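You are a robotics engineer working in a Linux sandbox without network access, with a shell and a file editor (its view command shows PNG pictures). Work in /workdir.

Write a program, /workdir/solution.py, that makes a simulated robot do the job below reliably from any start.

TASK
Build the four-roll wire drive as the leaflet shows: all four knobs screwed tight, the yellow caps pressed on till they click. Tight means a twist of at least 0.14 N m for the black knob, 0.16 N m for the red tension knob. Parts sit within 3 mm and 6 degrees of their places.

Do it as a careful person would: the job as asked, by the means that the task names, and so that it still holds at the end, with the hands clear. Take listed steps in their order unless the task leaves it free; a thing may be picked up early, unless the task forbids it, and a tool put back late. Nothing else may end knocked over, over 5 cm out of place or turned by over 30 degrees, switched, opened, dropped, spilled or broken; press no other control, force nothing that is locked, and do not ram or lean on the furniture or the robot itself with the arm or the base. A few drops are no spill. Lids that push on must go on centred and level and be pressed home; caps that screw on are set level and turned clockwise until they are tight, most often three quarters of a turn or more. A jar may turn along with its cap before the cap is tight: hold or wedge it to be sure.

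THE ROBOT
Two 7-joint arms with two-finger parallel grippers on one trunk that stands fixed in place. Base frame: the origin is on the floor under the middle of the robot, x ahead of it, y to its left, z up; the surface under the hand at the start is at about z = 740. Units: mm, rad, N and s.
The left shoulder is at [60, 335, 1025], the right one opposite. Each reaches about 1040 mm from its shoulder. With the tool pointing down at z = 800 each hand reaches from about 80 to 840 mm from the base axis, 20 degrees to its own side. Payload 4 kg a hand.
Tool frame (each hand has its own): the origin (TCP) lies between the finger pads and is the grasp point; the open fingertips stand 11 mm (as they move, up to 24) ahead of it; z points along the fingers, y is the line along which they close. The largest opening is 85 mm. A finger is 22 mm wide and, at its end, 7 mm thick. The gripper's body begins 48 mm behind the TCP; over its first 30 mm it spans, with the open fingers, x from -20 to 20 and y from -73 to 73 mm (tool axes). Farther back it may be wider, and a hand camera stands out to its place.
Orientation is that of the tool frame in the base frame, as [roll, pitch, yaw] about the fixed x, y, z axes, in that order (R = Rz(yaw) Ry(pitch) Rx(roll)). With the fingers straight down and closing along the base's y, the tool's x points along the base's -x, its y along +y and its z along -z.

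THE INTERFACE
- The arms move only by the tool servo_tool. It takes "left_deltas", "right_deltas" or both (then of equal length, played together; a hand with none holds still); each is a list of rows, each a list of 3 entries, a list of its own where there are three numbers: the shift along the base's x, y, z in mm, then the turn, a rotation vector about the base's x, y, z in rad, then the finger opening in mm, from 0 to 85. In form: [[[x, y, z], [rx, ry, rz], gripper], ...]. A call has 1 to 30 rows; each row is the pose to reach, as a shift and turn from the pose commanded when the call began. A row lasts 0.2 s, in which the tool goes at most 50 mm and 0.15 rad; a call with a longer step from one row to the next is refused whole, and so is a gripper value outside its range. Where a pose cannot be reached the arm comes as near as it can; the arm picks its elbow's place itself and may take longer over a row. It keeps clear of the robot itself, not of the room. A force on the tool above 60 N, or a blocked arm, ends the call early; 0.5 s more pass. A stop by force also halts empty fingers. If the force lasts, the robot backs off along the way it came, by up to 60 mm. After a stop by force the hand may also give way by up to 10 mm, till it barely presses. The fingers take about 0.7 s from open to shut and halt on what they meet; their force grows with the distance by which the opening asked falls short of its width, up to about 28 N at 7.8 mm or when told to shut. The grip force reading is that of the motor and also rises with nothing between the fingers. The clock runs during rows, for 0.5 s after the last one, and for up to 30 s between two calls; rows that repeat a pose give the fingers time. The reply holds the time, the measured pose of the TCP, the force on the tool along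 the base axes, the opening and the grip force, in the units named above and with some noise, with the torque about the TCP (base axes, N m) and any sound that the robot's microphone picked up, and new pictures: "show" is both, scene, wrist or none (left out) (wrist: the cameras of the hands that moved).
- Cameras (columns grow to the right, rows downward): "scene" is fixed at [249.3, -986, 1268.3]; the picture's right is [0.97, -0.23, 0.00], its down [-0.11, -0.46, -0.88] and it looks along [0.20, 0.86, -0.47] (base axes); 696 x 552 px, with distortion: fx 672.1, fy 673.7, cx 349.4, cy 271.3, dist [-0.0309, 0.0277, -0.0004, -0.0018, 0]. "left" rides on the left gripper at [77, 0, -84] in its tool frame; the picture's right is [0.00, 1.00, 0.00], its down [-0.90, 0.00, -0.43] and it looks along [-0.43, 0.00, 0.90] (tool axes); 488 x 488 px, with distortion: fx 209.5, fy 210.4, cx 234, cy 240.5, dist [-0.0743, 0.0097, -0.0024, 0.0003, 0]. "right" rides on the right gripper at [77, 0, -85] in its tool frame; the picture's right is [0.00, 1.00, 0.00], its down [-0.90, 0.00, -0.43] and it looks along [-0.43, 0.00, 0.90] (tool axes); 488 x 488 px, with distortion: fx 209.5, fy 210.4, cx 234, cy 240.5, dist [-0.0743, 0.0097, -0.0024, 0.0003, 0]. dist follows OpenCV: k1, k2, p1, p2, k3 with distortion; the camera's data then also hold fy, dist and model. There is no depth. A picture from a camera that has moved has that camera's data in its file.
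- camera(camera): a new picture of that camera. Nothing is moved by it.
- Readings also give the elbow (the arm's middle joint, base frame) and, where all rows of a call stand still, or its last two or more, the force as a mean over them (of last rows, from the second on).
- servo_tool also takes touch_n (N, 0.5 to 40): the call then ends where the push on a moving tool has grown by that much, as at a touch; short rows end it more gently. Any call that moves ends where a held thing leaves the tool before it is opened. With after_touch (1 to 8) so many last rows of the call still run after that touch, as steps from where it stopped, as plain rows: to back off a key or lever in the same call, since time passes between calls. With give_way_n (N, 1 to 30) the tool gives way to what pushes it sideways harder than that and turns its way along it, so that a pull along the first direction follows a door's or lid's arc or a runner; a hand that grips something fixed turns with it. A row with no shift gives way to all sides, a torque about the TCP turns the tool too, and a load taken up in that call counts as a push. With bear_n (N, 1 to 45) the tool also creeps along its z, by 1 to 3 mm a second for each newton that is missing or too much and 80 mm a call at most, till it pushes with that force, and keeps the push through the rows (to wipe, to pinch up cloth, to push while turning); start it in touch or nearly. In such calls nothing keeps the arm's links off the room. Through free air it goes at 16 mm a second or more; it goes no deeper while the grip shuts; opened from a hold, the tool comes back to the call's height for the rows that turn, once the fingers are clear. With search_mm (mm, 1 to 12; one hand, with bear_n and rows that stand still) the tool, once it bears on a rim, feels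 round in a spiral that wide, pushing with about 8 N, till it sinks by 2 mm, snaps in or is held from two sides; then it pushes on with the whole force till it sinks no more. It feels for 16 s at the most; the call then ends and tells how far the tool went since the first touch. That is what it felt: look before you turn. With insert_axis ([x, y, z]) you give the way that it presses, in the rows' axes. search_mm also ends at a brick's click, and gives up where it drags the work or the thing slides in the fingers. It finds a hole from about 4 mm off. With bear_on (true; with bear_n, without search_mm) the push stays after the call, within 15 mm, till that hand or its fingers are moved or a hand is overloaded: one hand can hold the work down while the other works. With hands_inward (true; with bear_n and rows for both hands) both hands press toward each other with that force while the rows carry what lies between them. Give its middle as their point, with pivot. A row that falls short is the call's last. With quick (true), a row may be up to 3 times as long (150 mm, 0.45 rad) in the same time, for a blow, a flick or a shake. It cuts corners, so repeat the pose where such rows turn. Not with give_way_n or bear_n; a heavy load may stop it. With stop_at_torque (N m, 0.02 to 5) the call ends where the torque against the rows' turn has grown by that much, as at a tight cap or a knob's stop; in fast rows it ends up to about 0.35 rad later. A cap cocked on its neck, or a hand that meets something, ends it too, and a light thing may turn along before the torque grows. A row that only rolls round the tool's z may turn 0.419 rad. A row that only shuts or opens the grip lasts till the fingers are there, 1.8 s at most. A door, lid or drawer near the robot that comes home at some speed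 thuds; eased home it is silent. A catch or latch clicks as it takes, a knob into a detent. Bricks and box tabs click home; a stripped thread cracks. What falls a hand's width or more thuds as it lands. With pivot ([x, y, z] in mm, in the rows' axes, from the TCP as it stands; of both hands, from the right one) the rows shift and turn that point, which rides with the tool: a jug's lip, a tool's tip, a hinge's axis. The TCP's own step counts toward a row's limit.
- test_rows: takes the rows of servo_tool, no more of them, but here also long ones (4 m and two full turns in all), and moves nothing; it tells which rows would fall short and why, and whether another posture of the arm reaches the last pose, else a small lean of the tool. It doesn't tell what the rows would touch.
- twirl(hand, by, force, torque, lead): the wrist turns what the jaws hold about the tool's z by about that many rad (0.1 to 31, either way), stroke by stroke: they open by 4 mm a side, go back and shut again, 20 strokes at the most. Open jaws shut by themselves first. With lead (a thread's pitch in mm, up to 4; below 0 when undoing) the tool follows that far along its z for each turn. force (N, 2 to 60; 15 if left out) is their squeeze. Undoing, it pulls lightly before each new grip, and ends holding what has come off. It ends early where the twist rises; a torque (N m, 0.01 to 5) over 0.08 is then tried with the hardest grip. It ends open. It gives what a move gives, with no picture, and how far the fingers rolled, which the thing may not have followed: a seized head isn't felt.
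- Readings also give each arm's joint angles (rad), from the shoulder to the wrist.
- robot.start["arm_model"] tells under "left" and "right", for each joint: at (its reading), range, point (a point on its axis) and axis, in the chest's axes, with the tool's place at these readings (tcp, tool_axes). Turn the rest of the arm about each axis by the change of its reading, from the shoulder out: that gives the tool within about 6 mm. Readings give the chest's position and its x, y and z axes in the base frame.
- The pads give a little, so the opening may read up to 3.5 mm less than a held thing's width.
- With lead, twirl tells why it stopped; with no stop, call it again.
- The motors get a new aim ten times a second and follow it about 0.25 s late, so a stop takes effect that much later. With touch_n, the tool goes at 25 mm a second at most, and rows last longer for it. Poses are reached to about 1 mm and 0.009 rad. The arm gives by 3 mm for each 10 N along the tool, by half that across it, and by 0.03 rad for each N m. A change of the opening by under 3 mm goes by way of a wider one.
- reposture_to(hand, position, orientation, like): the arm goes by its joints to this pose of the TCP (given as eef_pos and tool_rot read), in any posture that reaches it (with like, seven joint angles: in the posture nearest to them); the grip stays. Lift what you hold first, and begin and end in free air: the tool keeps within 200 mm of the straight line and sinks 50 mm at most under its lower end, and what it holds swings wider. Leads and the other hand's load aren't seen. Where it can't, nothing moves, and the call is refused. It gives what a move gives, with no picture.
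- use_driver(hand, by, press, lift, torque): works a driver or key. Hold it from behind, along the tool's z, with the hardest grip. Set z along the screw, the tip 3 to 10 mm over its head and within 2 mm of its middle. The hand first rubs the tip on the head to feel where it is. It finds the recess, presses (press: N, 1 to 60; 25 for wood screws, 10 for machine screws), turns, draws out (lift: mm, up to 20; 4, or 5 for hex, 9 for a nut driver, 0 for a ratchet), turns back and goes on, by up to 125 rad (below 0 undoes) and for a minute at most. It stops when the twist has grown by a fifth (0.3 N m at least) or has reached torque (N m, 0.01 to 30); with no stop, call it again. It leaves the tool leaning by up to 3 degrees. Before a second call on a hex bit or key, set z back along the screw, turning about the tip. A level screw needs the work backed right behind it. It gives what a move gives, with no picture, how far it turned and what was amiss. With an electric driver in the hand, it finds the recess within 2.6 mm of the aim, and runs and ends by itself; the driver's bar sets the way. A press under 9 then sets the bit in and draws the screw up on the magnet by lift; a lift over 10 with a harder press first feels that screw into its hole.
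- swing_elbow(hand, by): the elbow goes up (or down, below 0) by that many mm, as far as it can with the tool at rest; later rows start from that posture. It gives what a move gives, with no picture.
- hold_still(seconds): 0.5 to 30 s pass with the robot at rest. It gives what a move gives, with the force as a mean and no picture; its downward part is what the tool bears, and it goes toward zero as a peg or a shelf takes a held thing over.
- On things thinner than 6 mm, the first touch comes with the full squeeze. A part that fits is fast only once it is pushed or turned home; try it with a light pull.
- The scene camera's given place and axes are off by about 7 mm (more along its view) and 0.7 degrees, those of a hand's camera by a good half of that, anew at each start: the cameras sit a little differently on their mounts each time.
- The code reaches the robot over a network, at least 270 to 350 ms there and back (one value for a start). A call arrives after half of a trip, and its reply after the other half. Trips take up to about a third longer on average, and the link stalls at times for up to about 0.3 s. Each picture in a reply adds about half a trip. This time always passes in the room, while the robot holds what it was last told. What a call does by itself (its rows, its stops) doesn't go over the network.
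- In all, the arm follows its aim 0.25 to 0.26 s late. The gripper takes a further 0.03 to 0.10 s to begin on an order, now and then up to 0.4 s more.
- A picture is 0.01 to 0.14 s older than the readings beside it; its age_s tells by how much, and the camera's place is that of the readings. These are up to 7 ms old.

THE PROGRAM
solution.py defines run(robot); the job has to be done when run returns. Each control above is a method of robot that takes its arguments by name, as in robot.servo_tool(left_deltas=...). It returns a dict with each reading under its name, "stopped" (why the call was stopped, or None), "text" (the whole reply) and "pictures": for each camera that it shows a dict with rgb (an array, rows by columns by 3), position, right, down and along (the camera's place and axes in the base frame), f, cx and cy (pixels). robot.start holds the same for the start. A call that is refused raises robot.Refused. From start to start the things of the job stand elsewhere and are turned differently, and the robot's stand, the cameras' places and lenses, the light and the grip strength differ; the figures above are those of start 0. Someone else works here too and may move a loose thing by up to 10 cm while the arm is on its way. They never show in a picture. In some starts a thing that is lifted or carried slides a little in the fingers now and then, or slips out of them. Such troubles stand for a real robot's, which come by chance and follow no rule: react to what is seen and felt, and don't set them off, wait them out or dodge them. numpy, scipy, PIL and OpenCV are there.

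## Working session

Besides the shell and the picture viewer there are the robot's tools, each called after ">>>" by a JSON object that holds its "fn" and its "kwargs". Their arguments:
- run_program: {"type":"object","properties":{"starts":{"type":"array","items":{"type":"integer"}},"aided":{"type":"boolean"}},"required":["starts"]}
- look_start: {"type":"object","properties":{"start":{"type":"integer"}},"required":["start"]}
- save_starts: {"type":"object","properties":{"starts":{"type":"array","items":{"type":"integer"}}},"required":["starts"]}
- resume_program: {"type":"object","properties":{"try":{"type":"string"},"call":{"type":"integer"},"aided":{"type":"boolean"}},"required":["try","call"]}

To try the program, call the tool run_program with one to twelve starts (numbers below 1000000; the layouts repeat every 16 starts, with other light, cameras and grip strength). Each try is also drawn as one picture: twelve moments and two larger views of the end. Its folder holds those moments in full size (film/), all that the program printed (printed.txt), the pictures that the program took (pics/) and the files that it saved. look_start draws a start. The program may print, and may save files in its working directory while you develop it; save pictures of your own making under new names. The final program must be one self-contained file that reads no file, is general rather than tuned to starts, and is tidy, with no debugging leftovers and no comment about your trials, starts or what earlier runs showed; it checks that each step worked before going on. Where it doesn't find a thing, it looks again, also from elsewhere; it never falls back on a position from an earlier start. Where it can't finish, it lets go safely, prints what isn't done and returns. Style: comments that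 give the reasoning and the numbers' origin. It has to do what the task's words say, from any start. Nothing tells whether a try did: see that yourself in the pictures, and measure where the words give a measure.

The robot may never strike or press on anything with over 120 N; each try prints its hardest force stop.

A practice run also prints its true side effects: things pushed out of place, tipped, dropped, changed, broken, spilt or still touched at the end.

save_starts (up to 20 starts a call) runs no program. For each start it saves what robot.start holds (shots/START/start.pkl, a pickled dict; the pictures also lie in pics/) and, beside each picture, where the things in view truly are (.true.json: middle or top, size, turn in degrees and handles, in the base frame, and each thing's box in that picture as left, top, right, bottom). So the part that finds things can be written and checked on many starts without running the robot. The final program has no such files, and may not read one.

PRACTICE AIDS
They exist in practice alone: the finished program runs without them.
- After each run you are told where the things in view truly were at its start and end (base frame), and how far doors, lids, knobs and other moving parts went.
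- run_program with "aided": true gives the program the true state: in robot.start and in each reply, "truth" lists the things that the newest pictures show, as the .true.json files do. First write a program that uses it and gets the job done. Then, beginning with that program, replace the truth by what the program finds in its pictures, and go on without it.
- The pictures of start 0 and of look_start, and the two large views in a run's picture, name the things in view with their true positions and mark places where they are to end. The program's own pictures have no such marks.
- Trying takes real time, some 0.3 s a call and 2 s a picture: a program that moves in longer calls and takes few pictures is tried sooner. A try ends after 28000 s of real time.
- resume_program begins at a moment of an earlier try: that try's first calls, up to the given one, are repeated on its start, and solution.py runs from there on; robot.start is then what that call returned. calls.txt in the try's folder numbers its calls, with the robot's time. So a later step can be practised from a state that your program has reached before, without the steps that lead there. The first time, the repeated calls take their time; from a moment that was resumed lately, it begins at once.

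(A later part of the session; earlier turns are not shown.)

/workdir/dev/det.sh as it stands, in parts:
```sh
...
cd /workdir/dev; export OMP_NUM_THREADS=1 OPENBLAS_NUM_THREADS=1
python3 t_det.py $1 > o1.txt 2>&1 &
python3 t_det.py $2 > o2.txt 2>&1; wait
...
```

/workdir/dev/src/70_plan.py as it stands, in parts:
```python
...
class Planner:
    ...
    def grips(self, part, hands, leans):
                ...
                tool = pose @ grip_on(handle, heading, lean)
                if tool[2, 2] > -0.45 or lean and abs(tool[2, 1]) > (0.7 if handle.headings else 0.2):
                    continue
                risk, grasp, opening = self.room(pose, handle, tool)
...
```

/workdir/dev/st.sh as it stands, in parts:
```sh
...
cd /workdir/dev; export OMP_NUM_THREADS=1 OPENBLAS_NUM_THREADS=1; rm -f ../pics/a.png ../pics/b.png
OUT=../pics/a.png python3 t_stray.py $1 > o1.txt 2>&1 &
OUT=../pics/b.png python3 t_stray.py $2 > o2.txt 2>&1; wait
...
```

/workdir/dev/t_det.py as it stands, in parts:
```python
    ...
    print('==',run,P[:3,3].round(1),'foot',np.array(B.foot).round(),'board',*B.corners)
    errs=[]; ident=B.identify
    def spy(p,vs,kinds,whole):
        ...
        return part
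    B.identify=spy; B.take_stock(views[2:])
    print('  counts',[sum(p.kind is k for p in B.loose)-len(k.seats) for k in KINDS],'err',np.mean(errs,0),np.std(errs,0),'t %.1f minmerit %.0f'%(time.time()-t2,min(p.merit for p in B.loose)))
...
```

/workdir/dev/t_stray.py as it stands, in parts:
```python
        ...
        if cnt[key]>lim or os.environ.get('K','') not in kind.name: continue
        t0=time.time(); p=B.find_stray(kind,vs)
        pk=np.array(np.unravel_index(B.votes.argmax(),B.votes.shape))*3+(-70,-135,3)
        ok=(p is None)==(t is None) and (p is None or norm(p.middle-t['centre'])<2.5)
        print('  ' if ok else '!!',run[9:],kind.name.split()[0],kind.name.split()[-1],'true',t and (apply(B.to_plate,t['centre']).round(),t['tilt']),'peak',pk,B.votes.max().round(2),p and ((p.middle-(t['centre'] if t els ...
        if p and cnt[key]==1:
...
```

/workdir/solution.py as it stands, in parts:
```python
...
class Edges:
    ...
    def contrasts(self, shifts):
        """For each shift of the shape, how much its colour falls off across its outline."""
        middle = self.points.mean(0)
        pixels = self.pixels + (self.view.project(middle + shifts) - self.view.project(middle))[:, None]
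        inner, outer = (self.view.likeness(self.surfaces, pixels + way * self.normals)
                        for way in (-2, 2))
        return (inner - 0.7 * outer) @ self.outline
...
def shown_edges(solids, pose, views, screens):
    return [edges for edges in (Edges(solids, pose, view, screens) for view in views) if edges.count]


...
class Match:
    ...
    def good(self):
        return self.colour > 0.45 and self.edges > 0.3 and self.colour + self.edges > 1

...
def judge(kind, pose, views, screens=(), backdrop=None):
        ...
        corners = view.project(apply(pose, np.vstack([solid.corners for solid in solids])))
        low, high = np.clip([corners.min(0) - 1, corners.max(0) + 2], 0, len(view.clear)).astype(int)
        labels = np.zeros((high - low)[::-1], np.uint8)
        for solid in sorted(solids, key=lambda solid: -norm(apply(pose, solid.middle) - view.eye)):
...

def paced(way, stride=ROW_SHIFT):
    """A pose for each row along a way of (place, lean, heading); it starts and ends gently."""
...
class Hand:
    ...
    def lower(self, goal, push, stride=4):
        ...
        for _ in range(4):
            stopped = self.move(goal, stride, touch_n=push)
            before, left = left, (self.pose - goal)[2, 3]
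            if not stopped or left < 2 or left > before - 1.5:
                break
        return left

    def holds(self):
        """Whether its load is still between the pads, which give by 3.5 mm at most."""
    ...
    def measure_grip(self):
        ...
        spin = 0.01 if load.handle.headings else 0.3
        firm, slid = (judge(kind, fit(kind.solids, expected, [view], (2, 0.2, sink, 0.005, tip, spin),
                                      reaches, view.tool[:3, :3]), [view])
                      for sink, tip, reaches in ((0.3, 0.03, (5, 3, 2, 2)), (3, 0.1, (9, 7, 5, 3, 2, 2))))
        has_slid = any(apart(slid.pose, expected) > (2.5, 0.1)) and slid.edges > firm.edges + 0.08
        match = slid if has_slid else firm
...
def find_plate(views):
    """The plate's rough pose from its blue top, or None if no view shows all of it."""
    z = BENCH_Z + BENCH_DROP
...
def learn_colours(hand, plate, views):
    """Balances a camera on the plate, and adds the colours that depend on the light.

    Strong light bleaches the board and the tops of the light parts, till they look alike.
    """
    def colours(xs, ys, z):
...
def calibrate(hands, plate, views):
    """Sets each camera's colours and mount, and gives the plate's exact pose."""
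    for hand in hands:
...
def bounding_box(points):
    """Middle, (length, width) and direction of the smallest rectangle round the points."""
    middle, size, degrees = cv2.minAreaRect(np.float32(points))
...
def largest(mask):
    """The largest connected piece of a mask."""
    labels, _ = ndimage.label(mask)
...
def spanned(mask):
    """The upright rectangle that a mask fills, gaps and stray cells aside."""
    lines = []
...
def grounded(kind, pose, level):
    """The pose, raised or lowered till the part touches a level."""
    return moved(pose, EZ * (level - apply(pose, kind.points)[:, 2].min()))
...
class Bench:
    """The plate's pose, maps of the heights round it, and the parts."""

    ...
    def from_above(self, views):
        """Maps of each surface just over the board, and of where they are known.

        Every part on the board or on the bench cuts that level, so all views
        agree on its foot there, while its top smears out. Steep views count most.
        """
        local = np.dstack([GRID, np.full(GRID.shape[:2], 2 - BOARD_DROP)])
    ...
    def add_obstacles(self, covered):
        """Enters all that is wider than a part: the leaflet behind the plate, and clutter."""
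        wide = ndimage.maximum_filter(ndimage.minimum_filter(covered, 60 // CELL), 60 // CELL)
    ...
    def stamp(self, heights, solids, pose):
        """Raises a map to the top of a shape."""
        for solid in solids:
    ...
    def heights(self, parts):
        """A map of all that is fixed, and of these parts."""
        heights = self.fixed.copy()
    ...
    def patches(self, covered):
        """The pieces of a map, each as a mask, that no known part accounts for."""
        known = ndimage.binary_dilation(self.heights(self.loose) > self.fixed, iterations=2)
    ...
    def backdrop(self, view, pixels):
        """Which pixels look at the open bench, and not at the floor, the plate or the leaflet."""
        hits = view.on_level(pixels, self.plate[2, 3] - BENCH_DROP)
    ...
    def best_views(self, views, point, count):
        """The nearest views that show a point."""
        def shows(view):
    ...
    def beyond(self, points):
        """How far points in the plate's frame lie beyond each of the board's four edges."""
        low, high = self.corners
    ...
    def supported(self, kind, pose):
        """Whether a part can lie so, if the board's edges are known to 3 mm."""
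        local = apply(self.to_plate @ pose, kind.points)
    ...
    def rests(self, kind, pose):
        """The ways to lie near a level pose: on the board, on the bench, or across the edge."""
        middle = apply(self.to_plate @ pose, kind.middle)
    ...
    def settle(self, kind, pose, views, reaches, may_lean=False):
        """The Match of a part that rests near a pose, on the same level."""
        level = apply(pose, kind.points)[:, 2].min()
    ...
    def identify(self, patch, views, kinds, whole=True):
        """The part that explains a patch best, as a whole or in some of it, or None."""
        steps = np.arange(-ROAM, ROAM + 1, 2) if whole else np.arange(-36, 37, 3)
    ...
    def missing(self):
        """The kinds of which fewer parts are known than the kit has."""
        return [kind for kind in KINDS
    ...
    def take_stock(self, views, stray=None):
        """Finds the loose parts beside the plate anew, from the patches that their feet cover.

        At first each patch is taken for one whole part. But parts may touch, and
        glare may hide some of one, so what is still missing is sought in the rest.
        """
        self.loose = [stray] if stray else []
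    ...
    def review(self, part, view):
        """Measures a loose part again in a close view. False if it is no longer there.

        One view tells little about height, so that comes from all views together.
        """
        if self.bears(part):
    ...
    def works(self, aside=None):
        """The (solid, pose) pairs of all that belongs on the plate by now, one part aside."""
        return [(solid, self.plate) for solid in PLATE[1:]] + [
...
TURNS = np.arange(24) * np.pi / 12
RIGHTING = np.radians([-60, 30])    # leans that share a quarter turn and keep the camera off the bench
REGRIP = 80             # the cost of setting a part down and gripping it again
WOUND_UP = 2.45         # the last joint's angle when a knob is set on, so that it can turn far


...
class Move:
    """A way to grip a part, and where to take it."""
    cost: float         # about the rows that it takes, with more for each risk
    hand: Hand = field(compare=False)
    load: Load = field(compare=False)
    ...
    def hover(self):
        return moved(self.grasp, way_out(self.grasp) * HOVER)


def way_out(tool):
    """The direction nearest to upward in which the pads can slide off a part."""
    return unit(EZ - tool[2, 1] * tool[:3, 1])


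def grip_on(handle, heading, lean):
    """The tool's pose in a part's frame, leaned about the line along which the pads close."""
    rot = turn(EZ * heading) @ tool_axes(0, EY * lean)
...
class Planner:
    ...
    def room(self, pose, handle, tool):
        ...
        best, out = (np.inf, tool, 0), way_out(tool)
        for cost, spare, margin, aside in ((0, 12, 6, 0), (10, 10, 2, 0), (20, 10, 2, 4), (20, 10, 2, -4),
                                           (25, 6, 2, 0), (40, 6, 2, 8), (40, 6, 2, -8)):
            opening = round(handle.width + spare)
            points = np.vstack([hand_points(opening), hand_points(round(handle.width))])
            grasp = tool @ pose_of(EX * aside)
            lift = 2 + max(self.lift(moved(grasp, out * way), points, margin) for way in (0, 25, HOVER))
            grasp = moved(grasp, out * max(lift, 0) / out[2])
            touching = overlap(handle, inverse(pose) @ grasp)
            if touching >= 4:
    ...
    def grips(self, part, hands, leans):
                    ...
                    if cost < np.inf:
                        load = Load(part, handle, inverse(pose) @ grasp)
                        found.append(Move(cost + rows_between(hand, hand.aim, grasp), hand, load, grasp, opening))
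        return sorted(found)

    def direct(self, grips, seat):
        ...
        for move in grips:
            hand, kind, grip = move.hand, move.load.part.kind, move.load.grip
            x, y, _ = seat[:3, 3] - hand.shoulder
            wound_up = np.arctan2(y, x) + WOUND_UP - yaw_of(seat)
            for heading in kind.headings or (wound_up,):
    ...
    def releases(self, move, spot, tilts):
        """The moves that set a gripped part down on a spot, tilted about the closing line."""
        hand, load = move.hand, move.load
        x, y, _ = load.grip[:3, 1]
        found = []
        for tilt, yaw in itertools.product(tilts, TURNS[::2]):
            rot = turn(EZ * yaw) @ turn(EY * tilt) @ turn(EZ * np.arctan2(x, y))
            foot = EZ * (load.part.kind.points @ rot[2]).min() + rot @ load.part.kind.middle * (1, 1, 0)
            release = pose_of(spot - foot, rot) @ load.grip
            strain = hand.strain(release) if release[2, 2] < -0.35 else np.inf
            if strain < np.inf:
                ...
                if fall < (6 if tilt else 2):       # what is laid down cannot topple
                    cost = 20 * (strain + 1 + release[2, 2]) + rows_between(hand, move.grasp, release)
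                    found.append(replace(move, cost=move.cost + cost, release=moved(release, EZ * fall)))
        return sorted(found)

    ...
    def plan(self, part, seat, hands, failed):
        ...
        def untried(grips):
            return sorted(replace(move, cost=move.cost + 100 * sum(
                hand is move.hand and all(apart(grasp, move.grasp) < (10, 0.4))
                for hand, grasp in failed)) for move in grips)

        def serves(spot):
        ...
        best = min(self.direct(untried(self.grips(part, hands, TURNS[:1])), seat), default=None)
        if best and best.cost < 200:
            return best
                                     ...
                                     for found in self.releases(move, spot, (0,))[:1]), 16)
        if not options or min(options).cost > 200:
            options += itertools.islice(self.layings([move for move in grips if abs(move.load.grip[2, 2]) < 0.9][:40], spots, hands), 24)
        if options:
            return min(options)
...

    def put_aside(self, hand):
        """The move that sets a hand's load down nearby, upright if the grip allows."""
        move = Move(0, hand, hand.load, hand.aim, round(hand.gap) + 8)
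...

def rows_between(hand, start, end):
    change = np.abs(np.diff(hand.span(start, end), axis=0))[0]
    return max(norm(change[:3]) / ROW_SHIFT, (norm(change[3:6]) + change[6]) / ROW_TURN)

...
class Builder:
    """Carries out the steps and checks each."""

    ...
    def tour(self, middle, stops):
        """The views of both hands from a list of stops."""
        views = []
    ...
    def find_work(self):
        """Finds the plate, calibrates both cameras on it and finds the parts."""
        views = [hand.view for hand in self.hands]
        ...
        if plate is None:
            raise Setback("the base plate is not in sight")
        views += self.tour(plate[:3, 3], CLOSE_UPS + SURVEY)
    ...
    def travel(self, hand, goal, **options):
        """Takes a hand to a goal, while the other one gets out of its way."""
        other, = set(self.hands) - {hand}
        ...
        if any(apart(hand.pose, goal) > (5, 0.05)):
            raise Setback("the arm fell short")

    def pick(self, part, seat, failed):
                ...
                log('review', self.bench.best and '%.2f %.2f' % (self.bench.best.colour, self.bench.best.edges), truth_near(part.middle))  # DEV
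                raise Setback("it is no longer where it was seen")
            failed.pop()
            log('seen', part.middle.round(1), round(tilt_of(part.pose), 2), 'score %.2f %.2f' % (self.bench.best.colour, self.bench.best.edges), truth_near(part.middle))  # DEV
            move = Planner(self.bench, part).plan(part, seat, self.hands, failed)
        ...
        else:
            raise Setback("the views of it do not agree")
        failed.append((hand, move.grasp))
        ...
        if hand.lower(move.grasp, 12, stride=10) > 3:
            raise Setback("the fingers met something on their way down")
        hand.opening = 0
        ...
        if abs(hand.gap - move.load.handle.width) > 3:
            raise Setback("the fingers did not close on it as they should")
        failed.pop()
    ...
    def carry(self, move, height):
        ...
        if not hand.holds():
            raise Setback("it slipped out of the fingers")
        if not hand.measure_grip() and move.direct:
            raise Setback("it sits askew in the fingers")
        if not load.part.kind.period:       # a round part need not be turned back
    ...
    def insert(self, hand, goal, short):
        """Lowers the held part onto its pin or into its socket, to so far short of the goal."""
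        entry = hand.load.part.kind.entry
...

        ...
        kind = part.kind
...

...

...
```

View /workdir/pics/a.png

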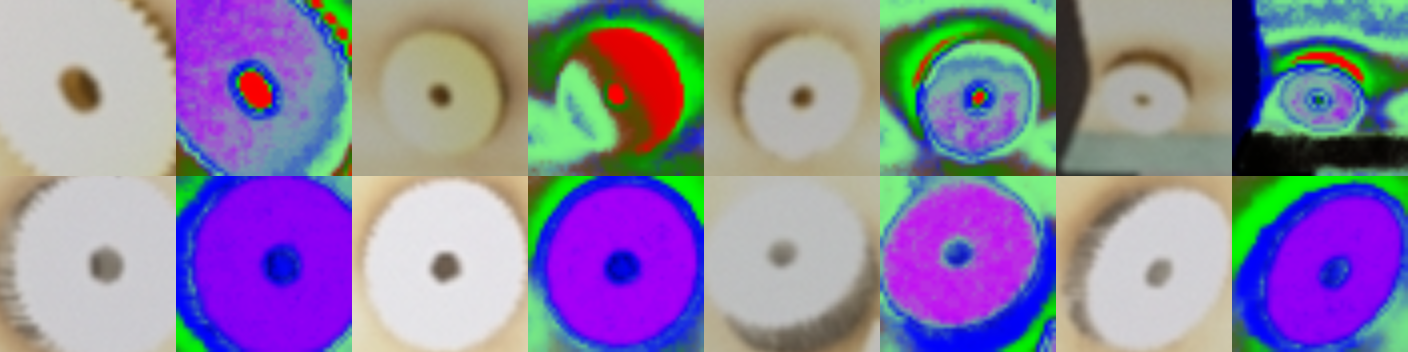

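```bash
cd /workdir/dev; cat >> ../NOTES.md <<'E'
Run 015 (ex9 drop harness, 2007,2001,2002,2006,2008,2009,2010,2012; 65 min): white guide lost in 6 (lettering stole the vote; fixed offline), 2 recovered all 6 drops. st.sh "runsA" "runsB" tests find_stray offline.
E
cat > src/80_job.py <<'E'
# ------------------------------------------------------------------ the job

# Where the left camera looks from, counted from the plate's middle: place, heading and lean.
# The right one mirrors it. Slanted views from several sides fix the cameras' mounts.
PLUMB = (0, 0, 0)
CLOSE_UPS = [((-120, 190, 200), -2.6, (0, -0.35, 0)), ((0, 130, 190), -1.57, (-0.5, 0, 0))]
SURVEY = [((x, y, 260), 0, PLUMB) for x, y in ((-120, 150), (120, 150), (120, 380), (-120, 380))]
TURNED_SURVEY = [((x, y, 260), 1.2, PLUMB)
                 for x, y in ((-150, 480), (90, 480), (90, 230), (-150, 230))]
AHEAD = (450, 0, 900)       # the middle of what the hands reach, well over the bench
PARKED = (260, 600, 1000)   # the left hand's place while the right one works
MAX_TRIES = 12              # for one part; turning it over and passing it across take up to three

PITCH = 1                   # of the knobs' M6 threads,
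THREAD = 6                  # which take hold this far over the seat
FIRST_STROKE = 4.0          # rad, the most that one call can turn about an axis beside the TCP
FLAT = np.pi / 3            # from one side of the black knob to the next
MAX_STROKES = 14            # twice as many as the thread is long


class Builder:
    """Carries out the steps and checks each."""

    def __init__(self, robot):
        self.hands = [Hand(robot, name) for name in ("left", "right")]
        self.bench = self.finder = None
        self.shifts = itertools.cycle(40 * np.c_[circle(5), np.zeros(5)] + 30 * EX)

    def tour(self, middle, stops):
        """The views of both hands from a list of stops."""
        views = []
        for eye, heading, lean in stops:
            paths = {}
            for hand in self.hands:
                mirror = np.array([1, hand.side, 1])
                rot = tool_axes(hand.side * heading, hand.side * mirror * lean)
                goal = pose_of(middle + mirror * eye - rot @ CAMERA[:3, 3], rot)
                hand.opening = WIDE_OPEN
                paths[hand] = self.route(hand, goal)
            check(play(paths, show="wrist"))
            views += [hand.view for hand in self.hands]
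        return views

    def route(self, hand, goal):
        """A hand's path to a goal, with a last row to settle. It stays high till there is a map."""
        path = Planner(self.bench).route(hand, goal) if self.bench else hand.line(hand.aim, goal)
        return path + [goal]

    def find_work(self):
        """Finds the plate, calibrates both cameras on it and finds the parts."""
        first_views = [hand.view for hand in self.hands]
        plate = find_plate(first_views)
        if plate is None:
            plate = find_plate(self.tour(AHEAD, SURVEY))
        if plate is None:
            raise Setback("the base plate is not in sight")
        views = self.tour(plate[:3, 3], CLOSE_UPS + SURVEY)
        self.bench = Bench(calibrate(self.hands, plate, first_views + views), views)
        self.finder = Finder(self.bench)
        self.finder.take_stock(views)
        note('bench', plate=self.bench.plate, cams=[(h.mount, h.gain, h.palette) for h in self.hands], loose=[(KINDS.index(p.kind), p.pose) for p in self.bench.loose])  # DEV
        log('stock', len(self.bench.loose), [k.name for k in self.bench.missing()])  # DEV

    def search(self, kind):
        """Looks for a part of this kind on the plate, and over the bench from new places."""
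        middle, shift = self.bench.plate[:3, 3], next(self.shifts)
        views = self.tour(middle, CLOSE_UPS)
        for stops in (SURVEY, TURNED_SURVEY):
            views += self.tour(middle + shift, stops)
            note('search', kind=KINDS.index(kind), count=len(views), fitted=len(self.bench.fitted))  # DEV
            self.finder.take_stock(views, StraySearch(self.bench, kind, views).find())
            [log('STRAY', p.middle.round(1), round(tilt_of(p.pose), 2), round(p.merit), truth_near(p.middle)) for p in self.bench.loose if self.bench.is_stray(p)]  # DEV
            log('stock', len(self.bench.loose + self.bench.fitted), [k.name for k in self.bench.missing()])  # DEV
            if not self.bench.missing():
                break

    def parking(self, hand):
        """A hand's path to its place at the side; none if it is there."""
        goal = pose_of(np.multiply(PARKED, (1, hand.side, 1)), tool_axes(0))
        return self.route(hand, goal) if apart(goal, hand.aim)[0] > 10 else []

    def travel(self, hand, goal, **options):
        """Takes a hand to a goal, while the other one gets out of its way."""
        other, = set(self.hands) - {hand}
        away, path = self.parking(other), self.route(hand, goal)
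        head_start = max(len(away) - len(path), 4) if away else 0
        check(play({other: away, hand: [hand.aim] * head_start + path}, **options))
        if any(apart(hand.pose, goal) > (3, 0.03)):
            check(hand.move(goal, **options))
        if any(apart(hand.pose, goal) > (5, 0.05)):
            raise Setback("the arm fell short")

    def approach(self, part, seat, failed):
        """Takes a hand over a part and measures it from there. Gives the move that grips it."""
        move = Planner(self.bench, part).plan(part, seat, self.hands, failed)
        for _ in range(4):
            hand = move.hand
            hand.opening = move.opening
            log('plan', hand.name, round(move.cost), move.direct, 'part', part.middle.round(1), round(tilt_of(part.pose), 2), 'to', move.release[:3, 3].round(), np.round(hand.stance(move.grasp), 2), np.round(hand.stance(move.release), 2))  # DEV
            failed.append(move)     # until it has worked
            self.travel(hand, move.hover, show="wrist")
            if not self.finder.review(part, hand.view):
                log('review', DEV.best and '%.2f %.2f' % (DEV.best.colour, DEV.best.edges), truth_near(part.middle))  # DEV
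                raise Setback("it is no longer where it was seen")
            failed.pop()
            log('seen', part.middle.round(1), round(tilt_of(part.pose), 2), 'score %.2f %.2f' % (DEV.best.colour, DEV.best.edges), truth_near(part.middle))  # DEV
            move = Planner(self.bench, part).plan(part, seat, self.hands, failed)
            if move.hand is hand and all(apart(move.hover, hand.aim) < (25, 0.6)):
                return move
        raise Setback("the views of it do not agree")

    def grip(self, move):
        """Takes hold of a part from just over it."""
        hand = move.hand
        hand.opening = move.opening
        if any(apart(move.hover, hand.aim) > (3, 0.05)):
            check(hand.move(move.hover))
        if hand.lower(move.grasp, 12, stride=10) > 3:
            raise Setback("the fingers met something on their way down")
        hand.opening = 0
        check(hand.follow([hand.aim]))
        if abs(hand.gap - move.load.handle.width) > 3:
            raise Setback("the fingers did not close on it as they should")
        x, _, z = apply(inverse(move.grasp), hand.pose[:3, 3])      # the pads centre it along y
        hand.load = replace(move.load, grip=move.load.grip @ pose_of((x, 0, z)))
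        self.bench.loose.remove(move.load.part)

    def carry(self, hand, target, height, exact=False):
        """Takes the held part to a height over a pose and sees how it sits in the fingers.

        Gives the tool's pose at which the part is at that pose.
        """
        load, grip = hand.load, hand.load.grip
        self.travel(hand, moved(target @ grip, EZ * height), show="wrist")
        if not hand.holds():
            raise Setback("it slipped out of the fingers")
        if not hand.measure_grip() and exact:
            raise Setback("it sits askew in the fingers")
        if not load.part.kind.period:       # a round part need not be turned back
            target = target @ pose_of(rot=turn(EZ * yaw_of(grip @ inverse(load.grip))))
        return target @ load.grip

    def set_down(self, hand, target):
        """Puts the held part down at a pose, and sees how it came to lie."""
        load = hand.load
        hand.lower(self.carry(hand, target, 20), 5)
        part = Part(load.part.kind, hand.pose @ inverse(load.grip))
        hand.let_go()
        if self.finder.review(part, hand.view):
            self.bench.loose.append(part)
        log('down', part.middle.round(1), round(tilt_of(part.pose), 2), truth_near(part.middle))  # DEV

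    def insert(self, hand, goal, short):
        """Lowers the held part onto its pin or into its socket, to so far short of the goal."""
        entry = hand.load.part.kind.entry
        check(hand.move(at_height(goal, min(goal[2, 3] + entry + 4, hand.aim[2, 3]))))
        goal = moved(goal, EZ * short)
        for _ in range(3):
            # Aiming 1 mm deeper makes up for the arm's play.
            if hand.lower(at_height(hand.aim, goal[2, 3] - 1), 7) > 3.5 and hand.holds():
                hand.follow([hand.aim] * 3, bear_n=9, search_mm=5)      # it stands on a rim
            if not hand.holds():
                raise Setback("it slipped out of the fingers")
            left = (hand.pose - goal)[2, 3]
            log('left', left.round(1))  # DEV
            if left < 2.5:
                return
        if short + left > entry - 4:    # else it is on its pin, and can be pressed home
            raise Setback("it does not go onto its seat")

    def set_on(self, hand, target):
        """Takes the held part to its seat. A cap is pressed on, a knob started on its thread."""
        load, kind = hand.load, hand.load.part.kind
        goal = self.carry(hand, target, kind.entry + 10, exact=True)
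        hand.clicked = False
        self.insert(hand, goal, THREAD if kind.twist else kind.drop)
        if kind.clicks and not hand.clicked:
            hand.follow([hand.aim] * 5, bear_n=15)      # about the most that the pads pass on
        if kind.twist:
            hand.load = None    # from here on it must not be lifted
            axis = (hand.aim @ inverse(load.grip))[:3, 3]
            check(hand.follow([turned_about(hand.aim, axis, turn(-EZ * angle))
                               for angle in np.linspace(0, FIRST_STROKE, MAX_ROWS)], bear_n=6))

    def assemble(self, move, seat):
        """Fits the held part on its seat, lets go, and sees or feels that it is home."""
        hand, load = move.hand, move.hand.load
        kind = load.part.kind
        if not load.part.sits_on(seat):
            self.set_on(hand, move.target)
        hand.load = None
        if kind.twist:
            self.screw(hand, kind, seat)
        yaw = 0 if kind.period else yaw_of(inverse(seat) @ hand.pose @ inverse(load.grip))
        part = Part(kind, seat @ pose_of(rot=turn(EZ * yaw)))
        hand.let_go()
        note('placed', kind=KINDS.index(kind), pose=part.pose)  # DEV
        log('placed rise %.1f' % self.finder.rise(part, [hand.view]), '%.2f %.2f' % (DEV.best.colour, DEV.best.edges), truth_near(part.middle))  # DEV
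        if abs(self.finder.rise(part, [hand.view])) > 2.5 or kind.clicks and not hand.clicked:
            self.press_home(hand, part)
        return part

    def press_home(self, hand, part):
        """Presses on a part with the fingertips, and feels whether its top is where it belongs."""
        kind = part.kind
        top = kind.handles[0].band[1]
        hand.opening = 14 if kind.entry > top else 0        # astride a pin that comes through
        tip = apply(part.pose, (*kind.handles[-1].at, top + fingertip(hand.opening)))
        goal = pose_of(tip, tool_axes(yaw_of(self.bench.plate)))
        self.travel(hand, moved(goal, EZ * (kind.entry + 10)))
        left = hand.lower(moved(goal, -EZ * 10), 20) - 10   # the arm gives by 7 mm at that push
        log('PRESS', round(left, 1))  # DEV
        hand.move(moved(goal, EZ * HOVER), 25)
        if abs(left) > 2:
            raise Setback("it is not down on its seat")

    def screw(self, hand, kind, seat):
        """Turns a knob that is on its thread clockwise, stroke by stroke, until it is tight."""
        handle = kind.handles[0]
        centre, height = (seat @ grip_on(handle, 0, 0))[:3, 3], THREAD - 1

        def roll(opening, angle, sink=0, **options):
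            hand.opening = opening
            path = [pose_of(centre + EZ * (height - share * sink),
                            tool_axes(yaw_of(hand.aim) + share * angle))
                    for share in np.linspace(0, 1, int(np.ceil(abs(angle) / ROW_ROLL)) + 1)]
            return hand.follow([hand.aim] + path, **options)

        def wind_up(limit):     # by whole flats, so that the pads meet two of them again
            check(roll(handle.width + 8, (limit - hand.roll) // FLAT * FLAT))

        for _ in range(MAX_STROKES):
            wind_up(MAX_ROLL)
            angle = hand.roll + 2.5 * FLAT
            sink = min(height, PITCH * angle / (2 * np.pi))
            # A light grip, about 12 N, cannot harm the thread while a fast stroke comes to a stop.
            stopped = roll(handle.width - 4.5, -angle, sink, stop_at_torque=0.1)
            height -= sink
            if stopped or sink < PITCH / 2:     # a weak grip may slip without a stop
                wind_up(FLAT)
                if self.tighten(hand, kind.twist):
                    return
        raise Setback("it does not get tight")

    def tighten(self, hand, needed):
        """Turns on in small steps with the hardest grip. True if the twist reached what is needed.

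        The twist is read at rest. It grows by about 0.02 N m a step, and one
        reading is good to 0.025 N m, so several are averaged. With a weak grip
        the pads begin to slip at about 0.21 N m.
        """
        hand.opening, twists = 0, []
        hand.follow([hand.aim])
        for step in range(16):
            hand.follow([moved(hand.aim, rot=turn(-EZ * 0.05))])
            twists.append(hand.reading("wrist_torque")[2])
            log('twists', np.round(twists, 2)) if step == 15 or step >= 2 and np.mean(twists[-3:]) > needed + 0.08 or step == 5 and np.mean(twists) < 0.04 else None  # DEV
            if step >= 2 and np.mean(twists[-3:]) > needed + 0.08:
                return True
            if step == 5 and np.mean(twists) < 0.04:    # it still runs free
                return False
        return np.convolve(twists, np.full(5, 0.2)).max() > needed + 0.02

    def free_hands(self):
        """Brings both hands into free air, empty. What they hold goes back where it lay."""
        for hand in self.hands:
            if hand.holds():
                self.set_down(hand, hand.load.part.pose)
            elif hand.load or hand.aim[2, 3] < self.bench.plate[2, 3] + 100:
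                hand.let_go()

    def advance(self, kind, seat, failed):
        """Makes the next move with a part of this kind. Gives the part if it is then fitted."""
        parts = [part for part in self.bench.loose if part.kind is kind]
        if not parts:
            raise Setback("none is in sight")
        # What has fallen on the plate may be in the way. The left seat comes first.
        part = max(parts, key=lambda part: (self.bench.is_stray(part), part.middle[1]))
        if part.sits_on(seat) and not kind.twist:
            part.pose = seat
            self.press_home(self.hands[int(seat[1, 3] < 0)], part)
            self.bench.loose.remove(part)
            return part
        move = self.approach(part, seat, failed)
        failed.append(move)     # if it comes up again, it has not helped
        self.grip(move)
        if move.direct or part.sits_on(seat):
            return self.assemble(move, seat)
        self.set_down(move.hand, move.target)
        return None

    def install(self, kind, seat):
        """Fits a part of this kind on a seat. After a setback it starts over from a new survey."""
        failed, upset = [], False
        for _ in range(MAX_TRIES):
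            log('=====', kind.name, seat[:3, 3].round(1))  # DEV
            try:
                if upset or kind in self.bench.missing():
                    self.free_hands()
                    self.search(kind)
                part, upset = self.advance(kind, seat, failed), False
            except Setback as setback:
                print(f"{kind.name}: {setback}")
                log('SETBACK', setback)  # DEV
                part, upset = None, True
            if part:
                self.bench.fitted.append(part)
                return
        raise Setback(f"the {kind.name} could not be fitted")

    def build(self):
        """Does the leaflet's steps, and at last looks whether all is still in place."""
        self.find_work()
        for kind in KINDS:
            for seat in kind.seats:
                self.install(kind, self.bench.plate @ seat)
        views = self.tour(self.bench.plate[:3, 3], CLOSE_UPS[::-1])
        note('final')  # DEV
        log('final', [(round(self.finder.rise(part, views), 1), round(DEV.best.colour, 2), round(DEV.best.edges, 2)) for part in self.bench.fitted])  # DEV
        for part in self.bench.fitted:
            if abs(self.finder.rise(part, views)) > 3:
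                raise Setback(f"the last look does not show a {part.kind.name} in its place")

    def withdraw(self):
        """Leaves both hands empty and clear of the work."""
        if self.bench:
            self.free_hands()
            for hand in self.hands:
                hand.follow(self.parking(hand))


def run(robot):
    builder, troubles = Builder(robot), []
    for step in (builder.build, builder.withdraw):
        try:
            step()
        except Setback as setback:
            troubles.append(str(setback))
    fitted = [part.kind for part in builder.bench.fitted] if builder.bench else []
    troubles += [f"{len(kind.seats) - fitted.count(kind)} x {kind.name} not fitted"
                 for kind in KINDS if fitted.count(kind) < len(kind.seats)]
    print(f"Not done: {'; '.join(troubles)}." if troubles else "The wire drive is built.")
E
cat > src/60_bench.py <<'E'
# ---------------------------------------------------------------- the bench

CELL = 2    # of the maps, which lie in the plate's frame
GRID = np.stack(np.meshgrid(np.arange(-320, 440, CELL), np.arange(-640, 680, CELL),
                            indexing="ij"), -1)
PLATE_BODY = block(PLATE_SIZE[0] + 4, PLATE_SIZE[1] + 4, -BOARD_DROP, 0, "blue", spacing=200)
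LEAFLET_SLOPE = 1.75    # pictures from two sides show it leaning back by 30 degrees
LEAFLET_HEIGHT = 290
CLUTTER_WIDTH = 60      # no part is that wide both ways; all that is
CLUTTER_HEIGHT = 80     # counts as that high


def bounding_box(points):
    """Middle, (length, width) and direction of the smallest rectangle round the points."""
    middle, size, degrees = cv2.minAreaRect(np.float32(points))
    yaw = np.radians(degrees) + QUARTER * (size[0] < size[1])
    return np.array(middle), np.sort(size)[::-1], yaw


def largest(mask):
    """The largest connected piece of a mask."""
    labels, _ = ndimage.label(mask)
    return labels == 1 + np.bincount(labels.ravel(), minlength=2)[1:].argmax()


def spanned(mask):
    """The upright rectangle that a mask fills, gaps and stray cells aside."""
    lines = []
    for axis in (1, 0):
        counts = mask.sum(axis)
        lines.append(largest(counts > 0.15 * counts.max()))
    return np.outer(*lines)


def joined(seed, mask):
    """All of a mask that hangs together with the seed."""
    return ndimage.binary_propagation(seed, mask=mask)


def cells(points):
    """The indices into a map for points in the plate's frame."""
    index = np.round((np.asarray(points)[..., :2] - GRID[0, 0]) / CELL).astype(int)
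    return tuple(np.moveaxis(np.clip(index, 0, np.array(GRID.shape[:2]) - 1), -1, 0))


def find_plate(views):
    """The plate's rough pose from its blue top, or None if no view shows all of it."""
    z = BENCH_Z + BENCH_DROP
    found = []
    for view in views:
        r, g, b = cv2.split(cv2.GaussianBlur(np.float32(view.picture["rgb"]), (0, 0), 1) + 4)
        blue = largest((b > 1.28 * r) & (b > 1.05 * g) & (b > 50) & (view.clear > 0))
        if blue.any():
            pixels = np.argwhere(blue)[:, ::-1]
            middle, size, yaw = bounding_box(view.on_level(pixels, z)[:, :2])
            found.append((norm(size[::-1] - PLATE_SIZE), middle, wrap(yaw + QUARTER, np.pi)))
    misfit, middle, yaw = min(found, key=first, default=(np.inf, 0, 0))
    return pose_of((*middle, z), turn(EZ * yaw)) if misfit < 25 else None


def learn_colours(hand, plate, views):
    """Balances a camera on the plate, and adds the colours that depend on the light.

    Strong light bleaches the board and the tops of the light parts, till they look alike.
    """
    def colours(xs, ys, z):
        points = apply(plate, lattice(xs, ys, (z,)))
        return np.vstack([sample(view.picture["rgb"], pixels)[view.sees(pixels)]
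                          for view in views for pixels in [view.project(points)]])

    wood = colours(np.r_[-170:120:10], np.r_[-350:-170:10, 190:370:10], -BOARD_DROP)
    gain = BLUE / np.median(colours(np.r_[-50:50:10], np.r_[-110:110:10], 0), 0)
    hand.gain = gain * 157 / np.median(wood[:, 1] * gain[1])    # the palette's brightness for it
    wood = traits(wood * hand.gain).T
    richness = wood @ (0.5, 1, 0)       # 0.27 or more where it is not bleached
    for share, spread in ((1, (0.03, 0.025, 0.2)), (0.3, (0.02, 0.016, 0.15))):
        mean = np.median(wood[richness <= np.quantile(richness, share)], 0)
        doubt = np.clip(1 - mean @ (0.5, 1, 0) / 0.27, 0, 0.5)
        hand.palette.append((mean, spread, dict(wood=1, bench=1, white=doubt, steel=doubt,
                                                brass=doubt, yellow=doubt)))
    pixels = np.vstack([view.picture["rgb"][::2, ::2].reshape(-1, 3) for view in views])
    brightest = pixels[pixels[:, 2] >= np.quantile(pixels[:, 2], 0.99)]
    glare = np.median(traits(brightest * hand.gain), 1)
    hand.palette.append((glare, (0.02, 0.018, 0.2), dict(white=1, steel=1, pin=0.6, brass=0.9)))


def calibrate(hands, plate, views):
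    """Sets each camera's colours and mount, and gives the plate's exact pose."""
    for hand in hands:
        learn_colours(hand, plate, [view for view in views if view.hand is hand])
    near = [view for view in views if abs(view.eye[1] - plate[1, 3]) < 350]
    for solids, reaches in ((PLATE[:1], (14, 10, 7)), (PLATE, (5, 3, 2, 2))):
        plate = fit(solids, plate, near, (20, 20, 20, 0, 0, 0.1), reaches, hands=hands)
    return moved(plate, EZ * 0.4)       # its rounded edge makes it look that much lower


class Bench:
    """The plate's pose, maps of the heights round it, and the parts."""

    def __init__(self, plate, views):
        self.plate, self.to_plate = plate, inverse(plate)
        self.screens = [(PLATE_BODY, plate)]
        self.loose, self.fitted = [], []
        looks, seen = self.from_above(views)
        on_plate = np.all(np.abs(GRID) <= np.array(PLATE_SIZE) / 2, -1)
        board = spanned(on_plate | (looks["wood"] > 0.5))
        self.corners = GRID[board].min(0) - CELL / 2, GRID[board].max(0) + CELL / 2
        self.ground = np.select([on_plate, board], [0.0, -BOARD_DROP], -BENCH_DROP)
        self.fixed = self.ground.copy()
        self.stamp(self.fixed, PLATE, plate)
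        top = np.maximum.accumulate(spanned(looks["bench"] > 0.5))  # its far edge is out of sight
        top = ndimage.binary_erosion(top, iterations=2)
        self.add_obstacles(top & seen & (looks["green"] < 0.5) & (self.beyond(GRID).max(2) > 6))
        self.open = top & ~ndimage.binary_dilation(on_plate | (self.fixed > self.ground))

    def from_above(self, views):
        """Maps of each surface just over the board, and of where they are known.

        Every part on the board or on the bench cuts that level, so all views
        agree on its foot there, while its top smears out. Steep views count most.
        """
        local = np.dstack([GRID, np.full(GRID.shape[:2], 2 - BOARD_DROP)])
        points = apply(self.plate, local)
        total, weights = 0, 1e-6
        for view in views:
            pixels = view.project(points)
            steep = unit(view.eye - points)[..., 2]
            seen = view.sees(pixels) & (steep > 0.55)
            seen[seen] = PLATE_BODY.entry(apply(self.to_plate, view.eye), local[seen]) > 1
            weight = np.float32(seen * steep ** 4)
            total = total + weight * [sample(layer, pixels) for layer in view.layers]
            weights = weights + weight
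        return dict(zip(SURFACES, total / (255 * weights))), weights > 0.4

    def add_obstacles(self, covered):
        """Enters all that is wider than a part: the leaflet behind the plate, and clutter."""
        size = CLUTTER_WIDTH // CELL
        wide = ndimage.maximum_filter(ndimage.minimum_filter(covered, size), size)
        whole = joined(wide, ndimage.binary_opening(covered, iterations=3))
        leaflet = joined(largest(wide & (np.abs(GRID[..., 1]) < 150)), whole)
        clutter = joined(whole & ~leaflet, ndimage.binary_opening(covered))
        self.fixed[ndimage.binary_dilation(clutter, iterations=3)] = CLUTTER_HEIGHT - BENCH_DROP
        if not leaflet.any():
            return
        # Medians find the line of its foot even where a part lies against it.
        columns = np.flatnonzero(leaflet.any(0))
        x, y = GRID[leaflet.argmax(0)[columns], columns].T
        step = len(columns) // 4
        slope = np.median((x[step:] - x[:-step]) / (y[step:] - y[:-step]))
        behind = (GRID @ (1, -slope) - np.median(x - slope * y)) / np.hypot(1, slope)
        sideways = GRID @ unit((slope, 1))
        foot = sideways[leaflet & (behind > 4) & (behind < 20)]
        under = np.maximum(foot.min() - sideways, sideways - foot.max()) < 4 + 0.1 * behind
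        sheet = np.minimum(2 - BOARD_DROP + LEAFLET_SLOPE * behind, LEAFLET_HEIGHT - BENCH_DROP)
        self.fixed[under] = np.maximum(self.fixed, sheet)[under]
        self.foot = slope, np.median(x - slope * y), foot.min(), foot.max()  # DEV

    def stamp(self, heights, solids, pose):
        """Raises a map to the top of a shape."""
        for solid in solids:
            corners = apply(self.to_plate @ pose, solid.corners)
            outline = cv2.convexHull(np.int32(np.transpose(cells(corners)[::-1])))
            left, top, width, height = cv2.boundingRect(outline)
            window = heights[top:top + height, left:left + width]
            canvas = np.zeros(window.shape, np.uint8)
            inside = cv2.fillConvexPoly(canvas, outline - (left, top), 1) > 0
            window[inside] = np.maximum(window[inside], corners[:, 2].max())

    def heights(self, parts):
        """A map of all that is fixed, and of these parts."""
        heights = self.fixed.copy()
        for part in parts:
            self.stamp(heights, part.kind.solids, part.pose)
        return heights

    def beyond(self, points):
        """How far points in the plate's frame lie beyond each of the board's four edges."""
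        low, high = self.corners
        return np.concatenate([points[..., :2] - high, low - points[..., :2]], -1)

    def backdrop(self, view, pixels):
        """Which pixels look at the open bench, and not at the floor, the plate or the leaflet."""
        hits = view.on_level(pixels, self.plate[2, 3] - BENCH_DROP)
        return self.open[cells(apply(self.to_plate, hits))]

    def best_views(self, views, point, count):
        """The nearest views that show a point."""
        def shows(view):
            near = point + lattice((-8, 8), (-8, 8), (0,))
            entries = PLATE_BODY.entry(apply(self.to_plate, view.eye), apply(self.to_plate, near))
            return view.sees(view.project(near)).all() and entries.min() >= 1
        return sorted(filter(shows, views), key=lambda view: norm(view.eye - point))[:count]

    def works(self, aside=None):
        """The (solid, pose) pairs of all that belongs on the plate by now, one part aside."""
        return [(solid, self.plate) for solid in PLATE[1:]] + [
            (solid, part.pose) for part in self.fitted if part is not aside
            for solid in part.kind.solids if solid.colour != "hole"]

    def is_stray(self, part):
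        """Whether a loose part lies on the plate, or leans on it."""
        return apply(part.pose, part.kind.points)[:, 2].max() > self.plate[2, 3]

    def missing(self):
        """The kinds of which fewer parts are known than the kit has."""
        return [kind for kind in KINDS
                if sum(part.kind is kind for part in self.fitted + self.loose) < len(kind.seats)]

    def admit(self, new):
        """Adds a loose part. Of two in one place, or more than the kit has, the worst goes."""
        parts, self.loose = self.loose + [new], []
        for part in sorted(parts, key=lambda part: -part.merit):
            if part.kind in self.missing() and not any(map(part.overlaps, self.loose)):
                self.loose.append(part)


E
cat > src/65_finder.py <<'E'
# -------------------------------------------------------- finding the parts

ROAM = 14       # how far a part may be from the middle of its patch
RESTS = [turn(axis * QUARTER) for axis in (0 * EX, EX, EY, 2 * EX)]     # ways to lie
DICE = np.random.default_rng(0)
DEV = type('Dev', (), dict(best=None))  # DEV


def grounded(kind, pose, level):
    """The pose, raised or lowered till the part touches a level."""
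    return moved(pose, EZ * (level - apply(pose, kind.points)[:, 2].min()))


def leans(pose):
    return np.abs(pose[2, :3]).max() < 1 - 1e-6


def guesses(kind, patch, whole):
    """The different level poses of a part at a patch, which may or may not be the whole of it."""
    middle, size, yaw = bounding_box(patch)
    tried = []
    for rest, eighth in itertools.product(RESTS, range(8)):
        rot = turn(EZ * eighth * np.pi / 4) @ rest
        extent = np.ptp(kind.points @ rot.T, axis=0)
        sides = np.ptp(kind.points @ rest.T, axis=0)[:2]
        smear = 0.2 * extent[2]     # a tall part's top adds to its patch, and so do shadows
        misfit = np.any(np.abs(extent[:2] + smear - size) > 11 + smear + 0.2 * extent[:2])
        if whole and (misfit or eighth % 2 and sides.max() > 1.3 * sides.min()):
            continue
        pose = pose_of(-rot @ kind.middle, rot)
        form = kind.form(pose)
        if not any(np.allclose(form, other, atol=0.9) for other in tried):
            tried.append(form)
            yield pose_of((*middle, 0), turn(EZ * yaw)) @ pose


class Finder:
    """Finds and measures the parts."""

    def __init__(self, bench):
        self.bench = bench

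    def supported(self, kind, pose):
        """Whether a part can lie so, if the board's edges are known to 3 mm."""
        local = apply(self.bench.to_plate @ pose, kind.points)
        beyond, height = self.bench.beyond(local).max(1), local[:, 2] + BOARD_DROP
        if np.any((beyond < -3) & (height < -2)):
            return False
        if leans(pose):
            return np.any((beyond < 3) & (height < 2))
        return height.min() < -2 or beyond.mean() < 3

    def rests(self, kind, pose):
        """The ways to lie near a level pose: on the board, on the bench, or across the edge."""
        bench, middle = self.bench, apply(pose, kind.middle)
        near = apply(bench.to_plate @ pose, kind.points)[::8, None, :2] + ROAM * circle(4)
        levels = bench.plate[2, 3] + np.unique(np.minimum(bench.ground[cells(near)], -BOARD_DROP))
        found = [grounded(kind, pose, level) for level in levels]
        if len(levels) > 1:
            hinge = (EY, -EX, -EY, EX)[bench.beyond(apply(bench.to_plate, middle)).argmax()]
            length = np.ptp(apply(pose, kind.points) @ np.cross(hinge, EZ))
            for share in (0.5, 0.9):    # of its length that reaches beyond the edge
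                rot = turn(hinge * np.arctan2(BENCH_DROP - BOARD_DROP, share * length))
                found.append(grounded(kind, turned_about(pose, middle, rot), levels[0]))
        return found

    def settle(self, kind, pose, views, reaches, may_lean=False):
        """The Match of a part that rests near a pose, on the same level."""
        level, screens = apply(pose, kind.points)[:, 2].min(), self.bench.screens
        if may_lean:
            pose = fit(kind.solids, pose, views, (8, 8, 2, 0.2, 0.2, 0.4), reaches, screens=screens)
            pose, reaches = grounded(kind, pose, level), reaches[-1:]
        pose = fit(kind.solids, pose, views, (8, 8, 0, 0, 0, 0.4), reaches, screens=screens)
        match = judge(kind, pose, views, screens, self.bench.backdrop)
        # The freedom to lean always makes for a slightly better fit, so it has to earn its place.
        doubt = 0.06 * leans(pose) + 0.15 * (not self.supported(kind, pose))
        return replace(match, merit=match.merit * (1 - doubt))

    def identify(self, patch, views, kinds, whole=True):
        """The part that explains a patch best, as a whole or in some of it, or None."""
        steps = np.arange(-ROAM, ROAM + 1, 2) if whole else np.arange(-36, 37, 3)
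        shifts, screens = lattice(steps, steps, (0,)), self.bench.screens
        rivals = [self.settle(kind, slide(kind.solids, rest, views, shifts, screens), views, (3,))
                  for kind in kinds for pose in guesses(kind, patch, whole)
                  for rest in self.rests(kind, self.bench.plate @ pose)]
        rivals = [self.settle(rival.kind, rival.pose, views, (4, 3, 2), leans(rival.pose))
                  for rival in sorted(rivals)[-6:]]
        rivals += [self.settle(rival.kind, rival.pose, views, (4, 3, 2, 2), may_lean=True)
                   for rival in sorted(rivals)[-2:]]
        # Only its axle tells one end of a pressure arm from the other.
        rivals += [self.settle(rival.kind, rival.pose @ pose_of(rot=turn(EZ * np.pi)), views, (2,))
                   for rival in sorted(rivals)[-2:] if rival.kind.period > np.pi]
        best = max(rivals, default=None)
        DEV.rivals, DEV.best = sorted(rivals)[::-1], best  # DEV
        return Part(best.kind, best.pose, views, best.merit) if best and best.good else None

    def patches(self, covered):
        """The pieces of a map, each as a mask, that no known part accounts for."""
        known = self.bench.heights(self.bench.loose) > self.bench.fixed
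        unknown = covered & ~ndimage.binary_dilation(known, iterations=2)
        labels, count = ndimage.label(ndimage.binary_opening(unknown))
        masks = sorted((labels == label for label in range(1, count + 1)), key=np.sum)[::-1]
        return [mask for mask in masks if mask.sum() * CELL ** 2 > 50]      # a quarter of a cap

    def take_stock(self, views, stray=None):
        """Finds the loose parts beside the plate anew, from the patches that their feet cover.

        At first each patch is taken for one whole part. But parts may touch, and
        glare may hide some of one, so what is still missing is sought in the rest.
        """
        bench = self.bench
        bench.loose = [stray] if stray else []
        looks, seen = bench.from_above(views)
        covered = ndimage.binary_fill_holes((looks["bench"] < 0.35) & seen & bench.open)
        for whole in (True, False, True):
            wanted = bench.missing()
            for mask in self.patches(covered & bench.open):
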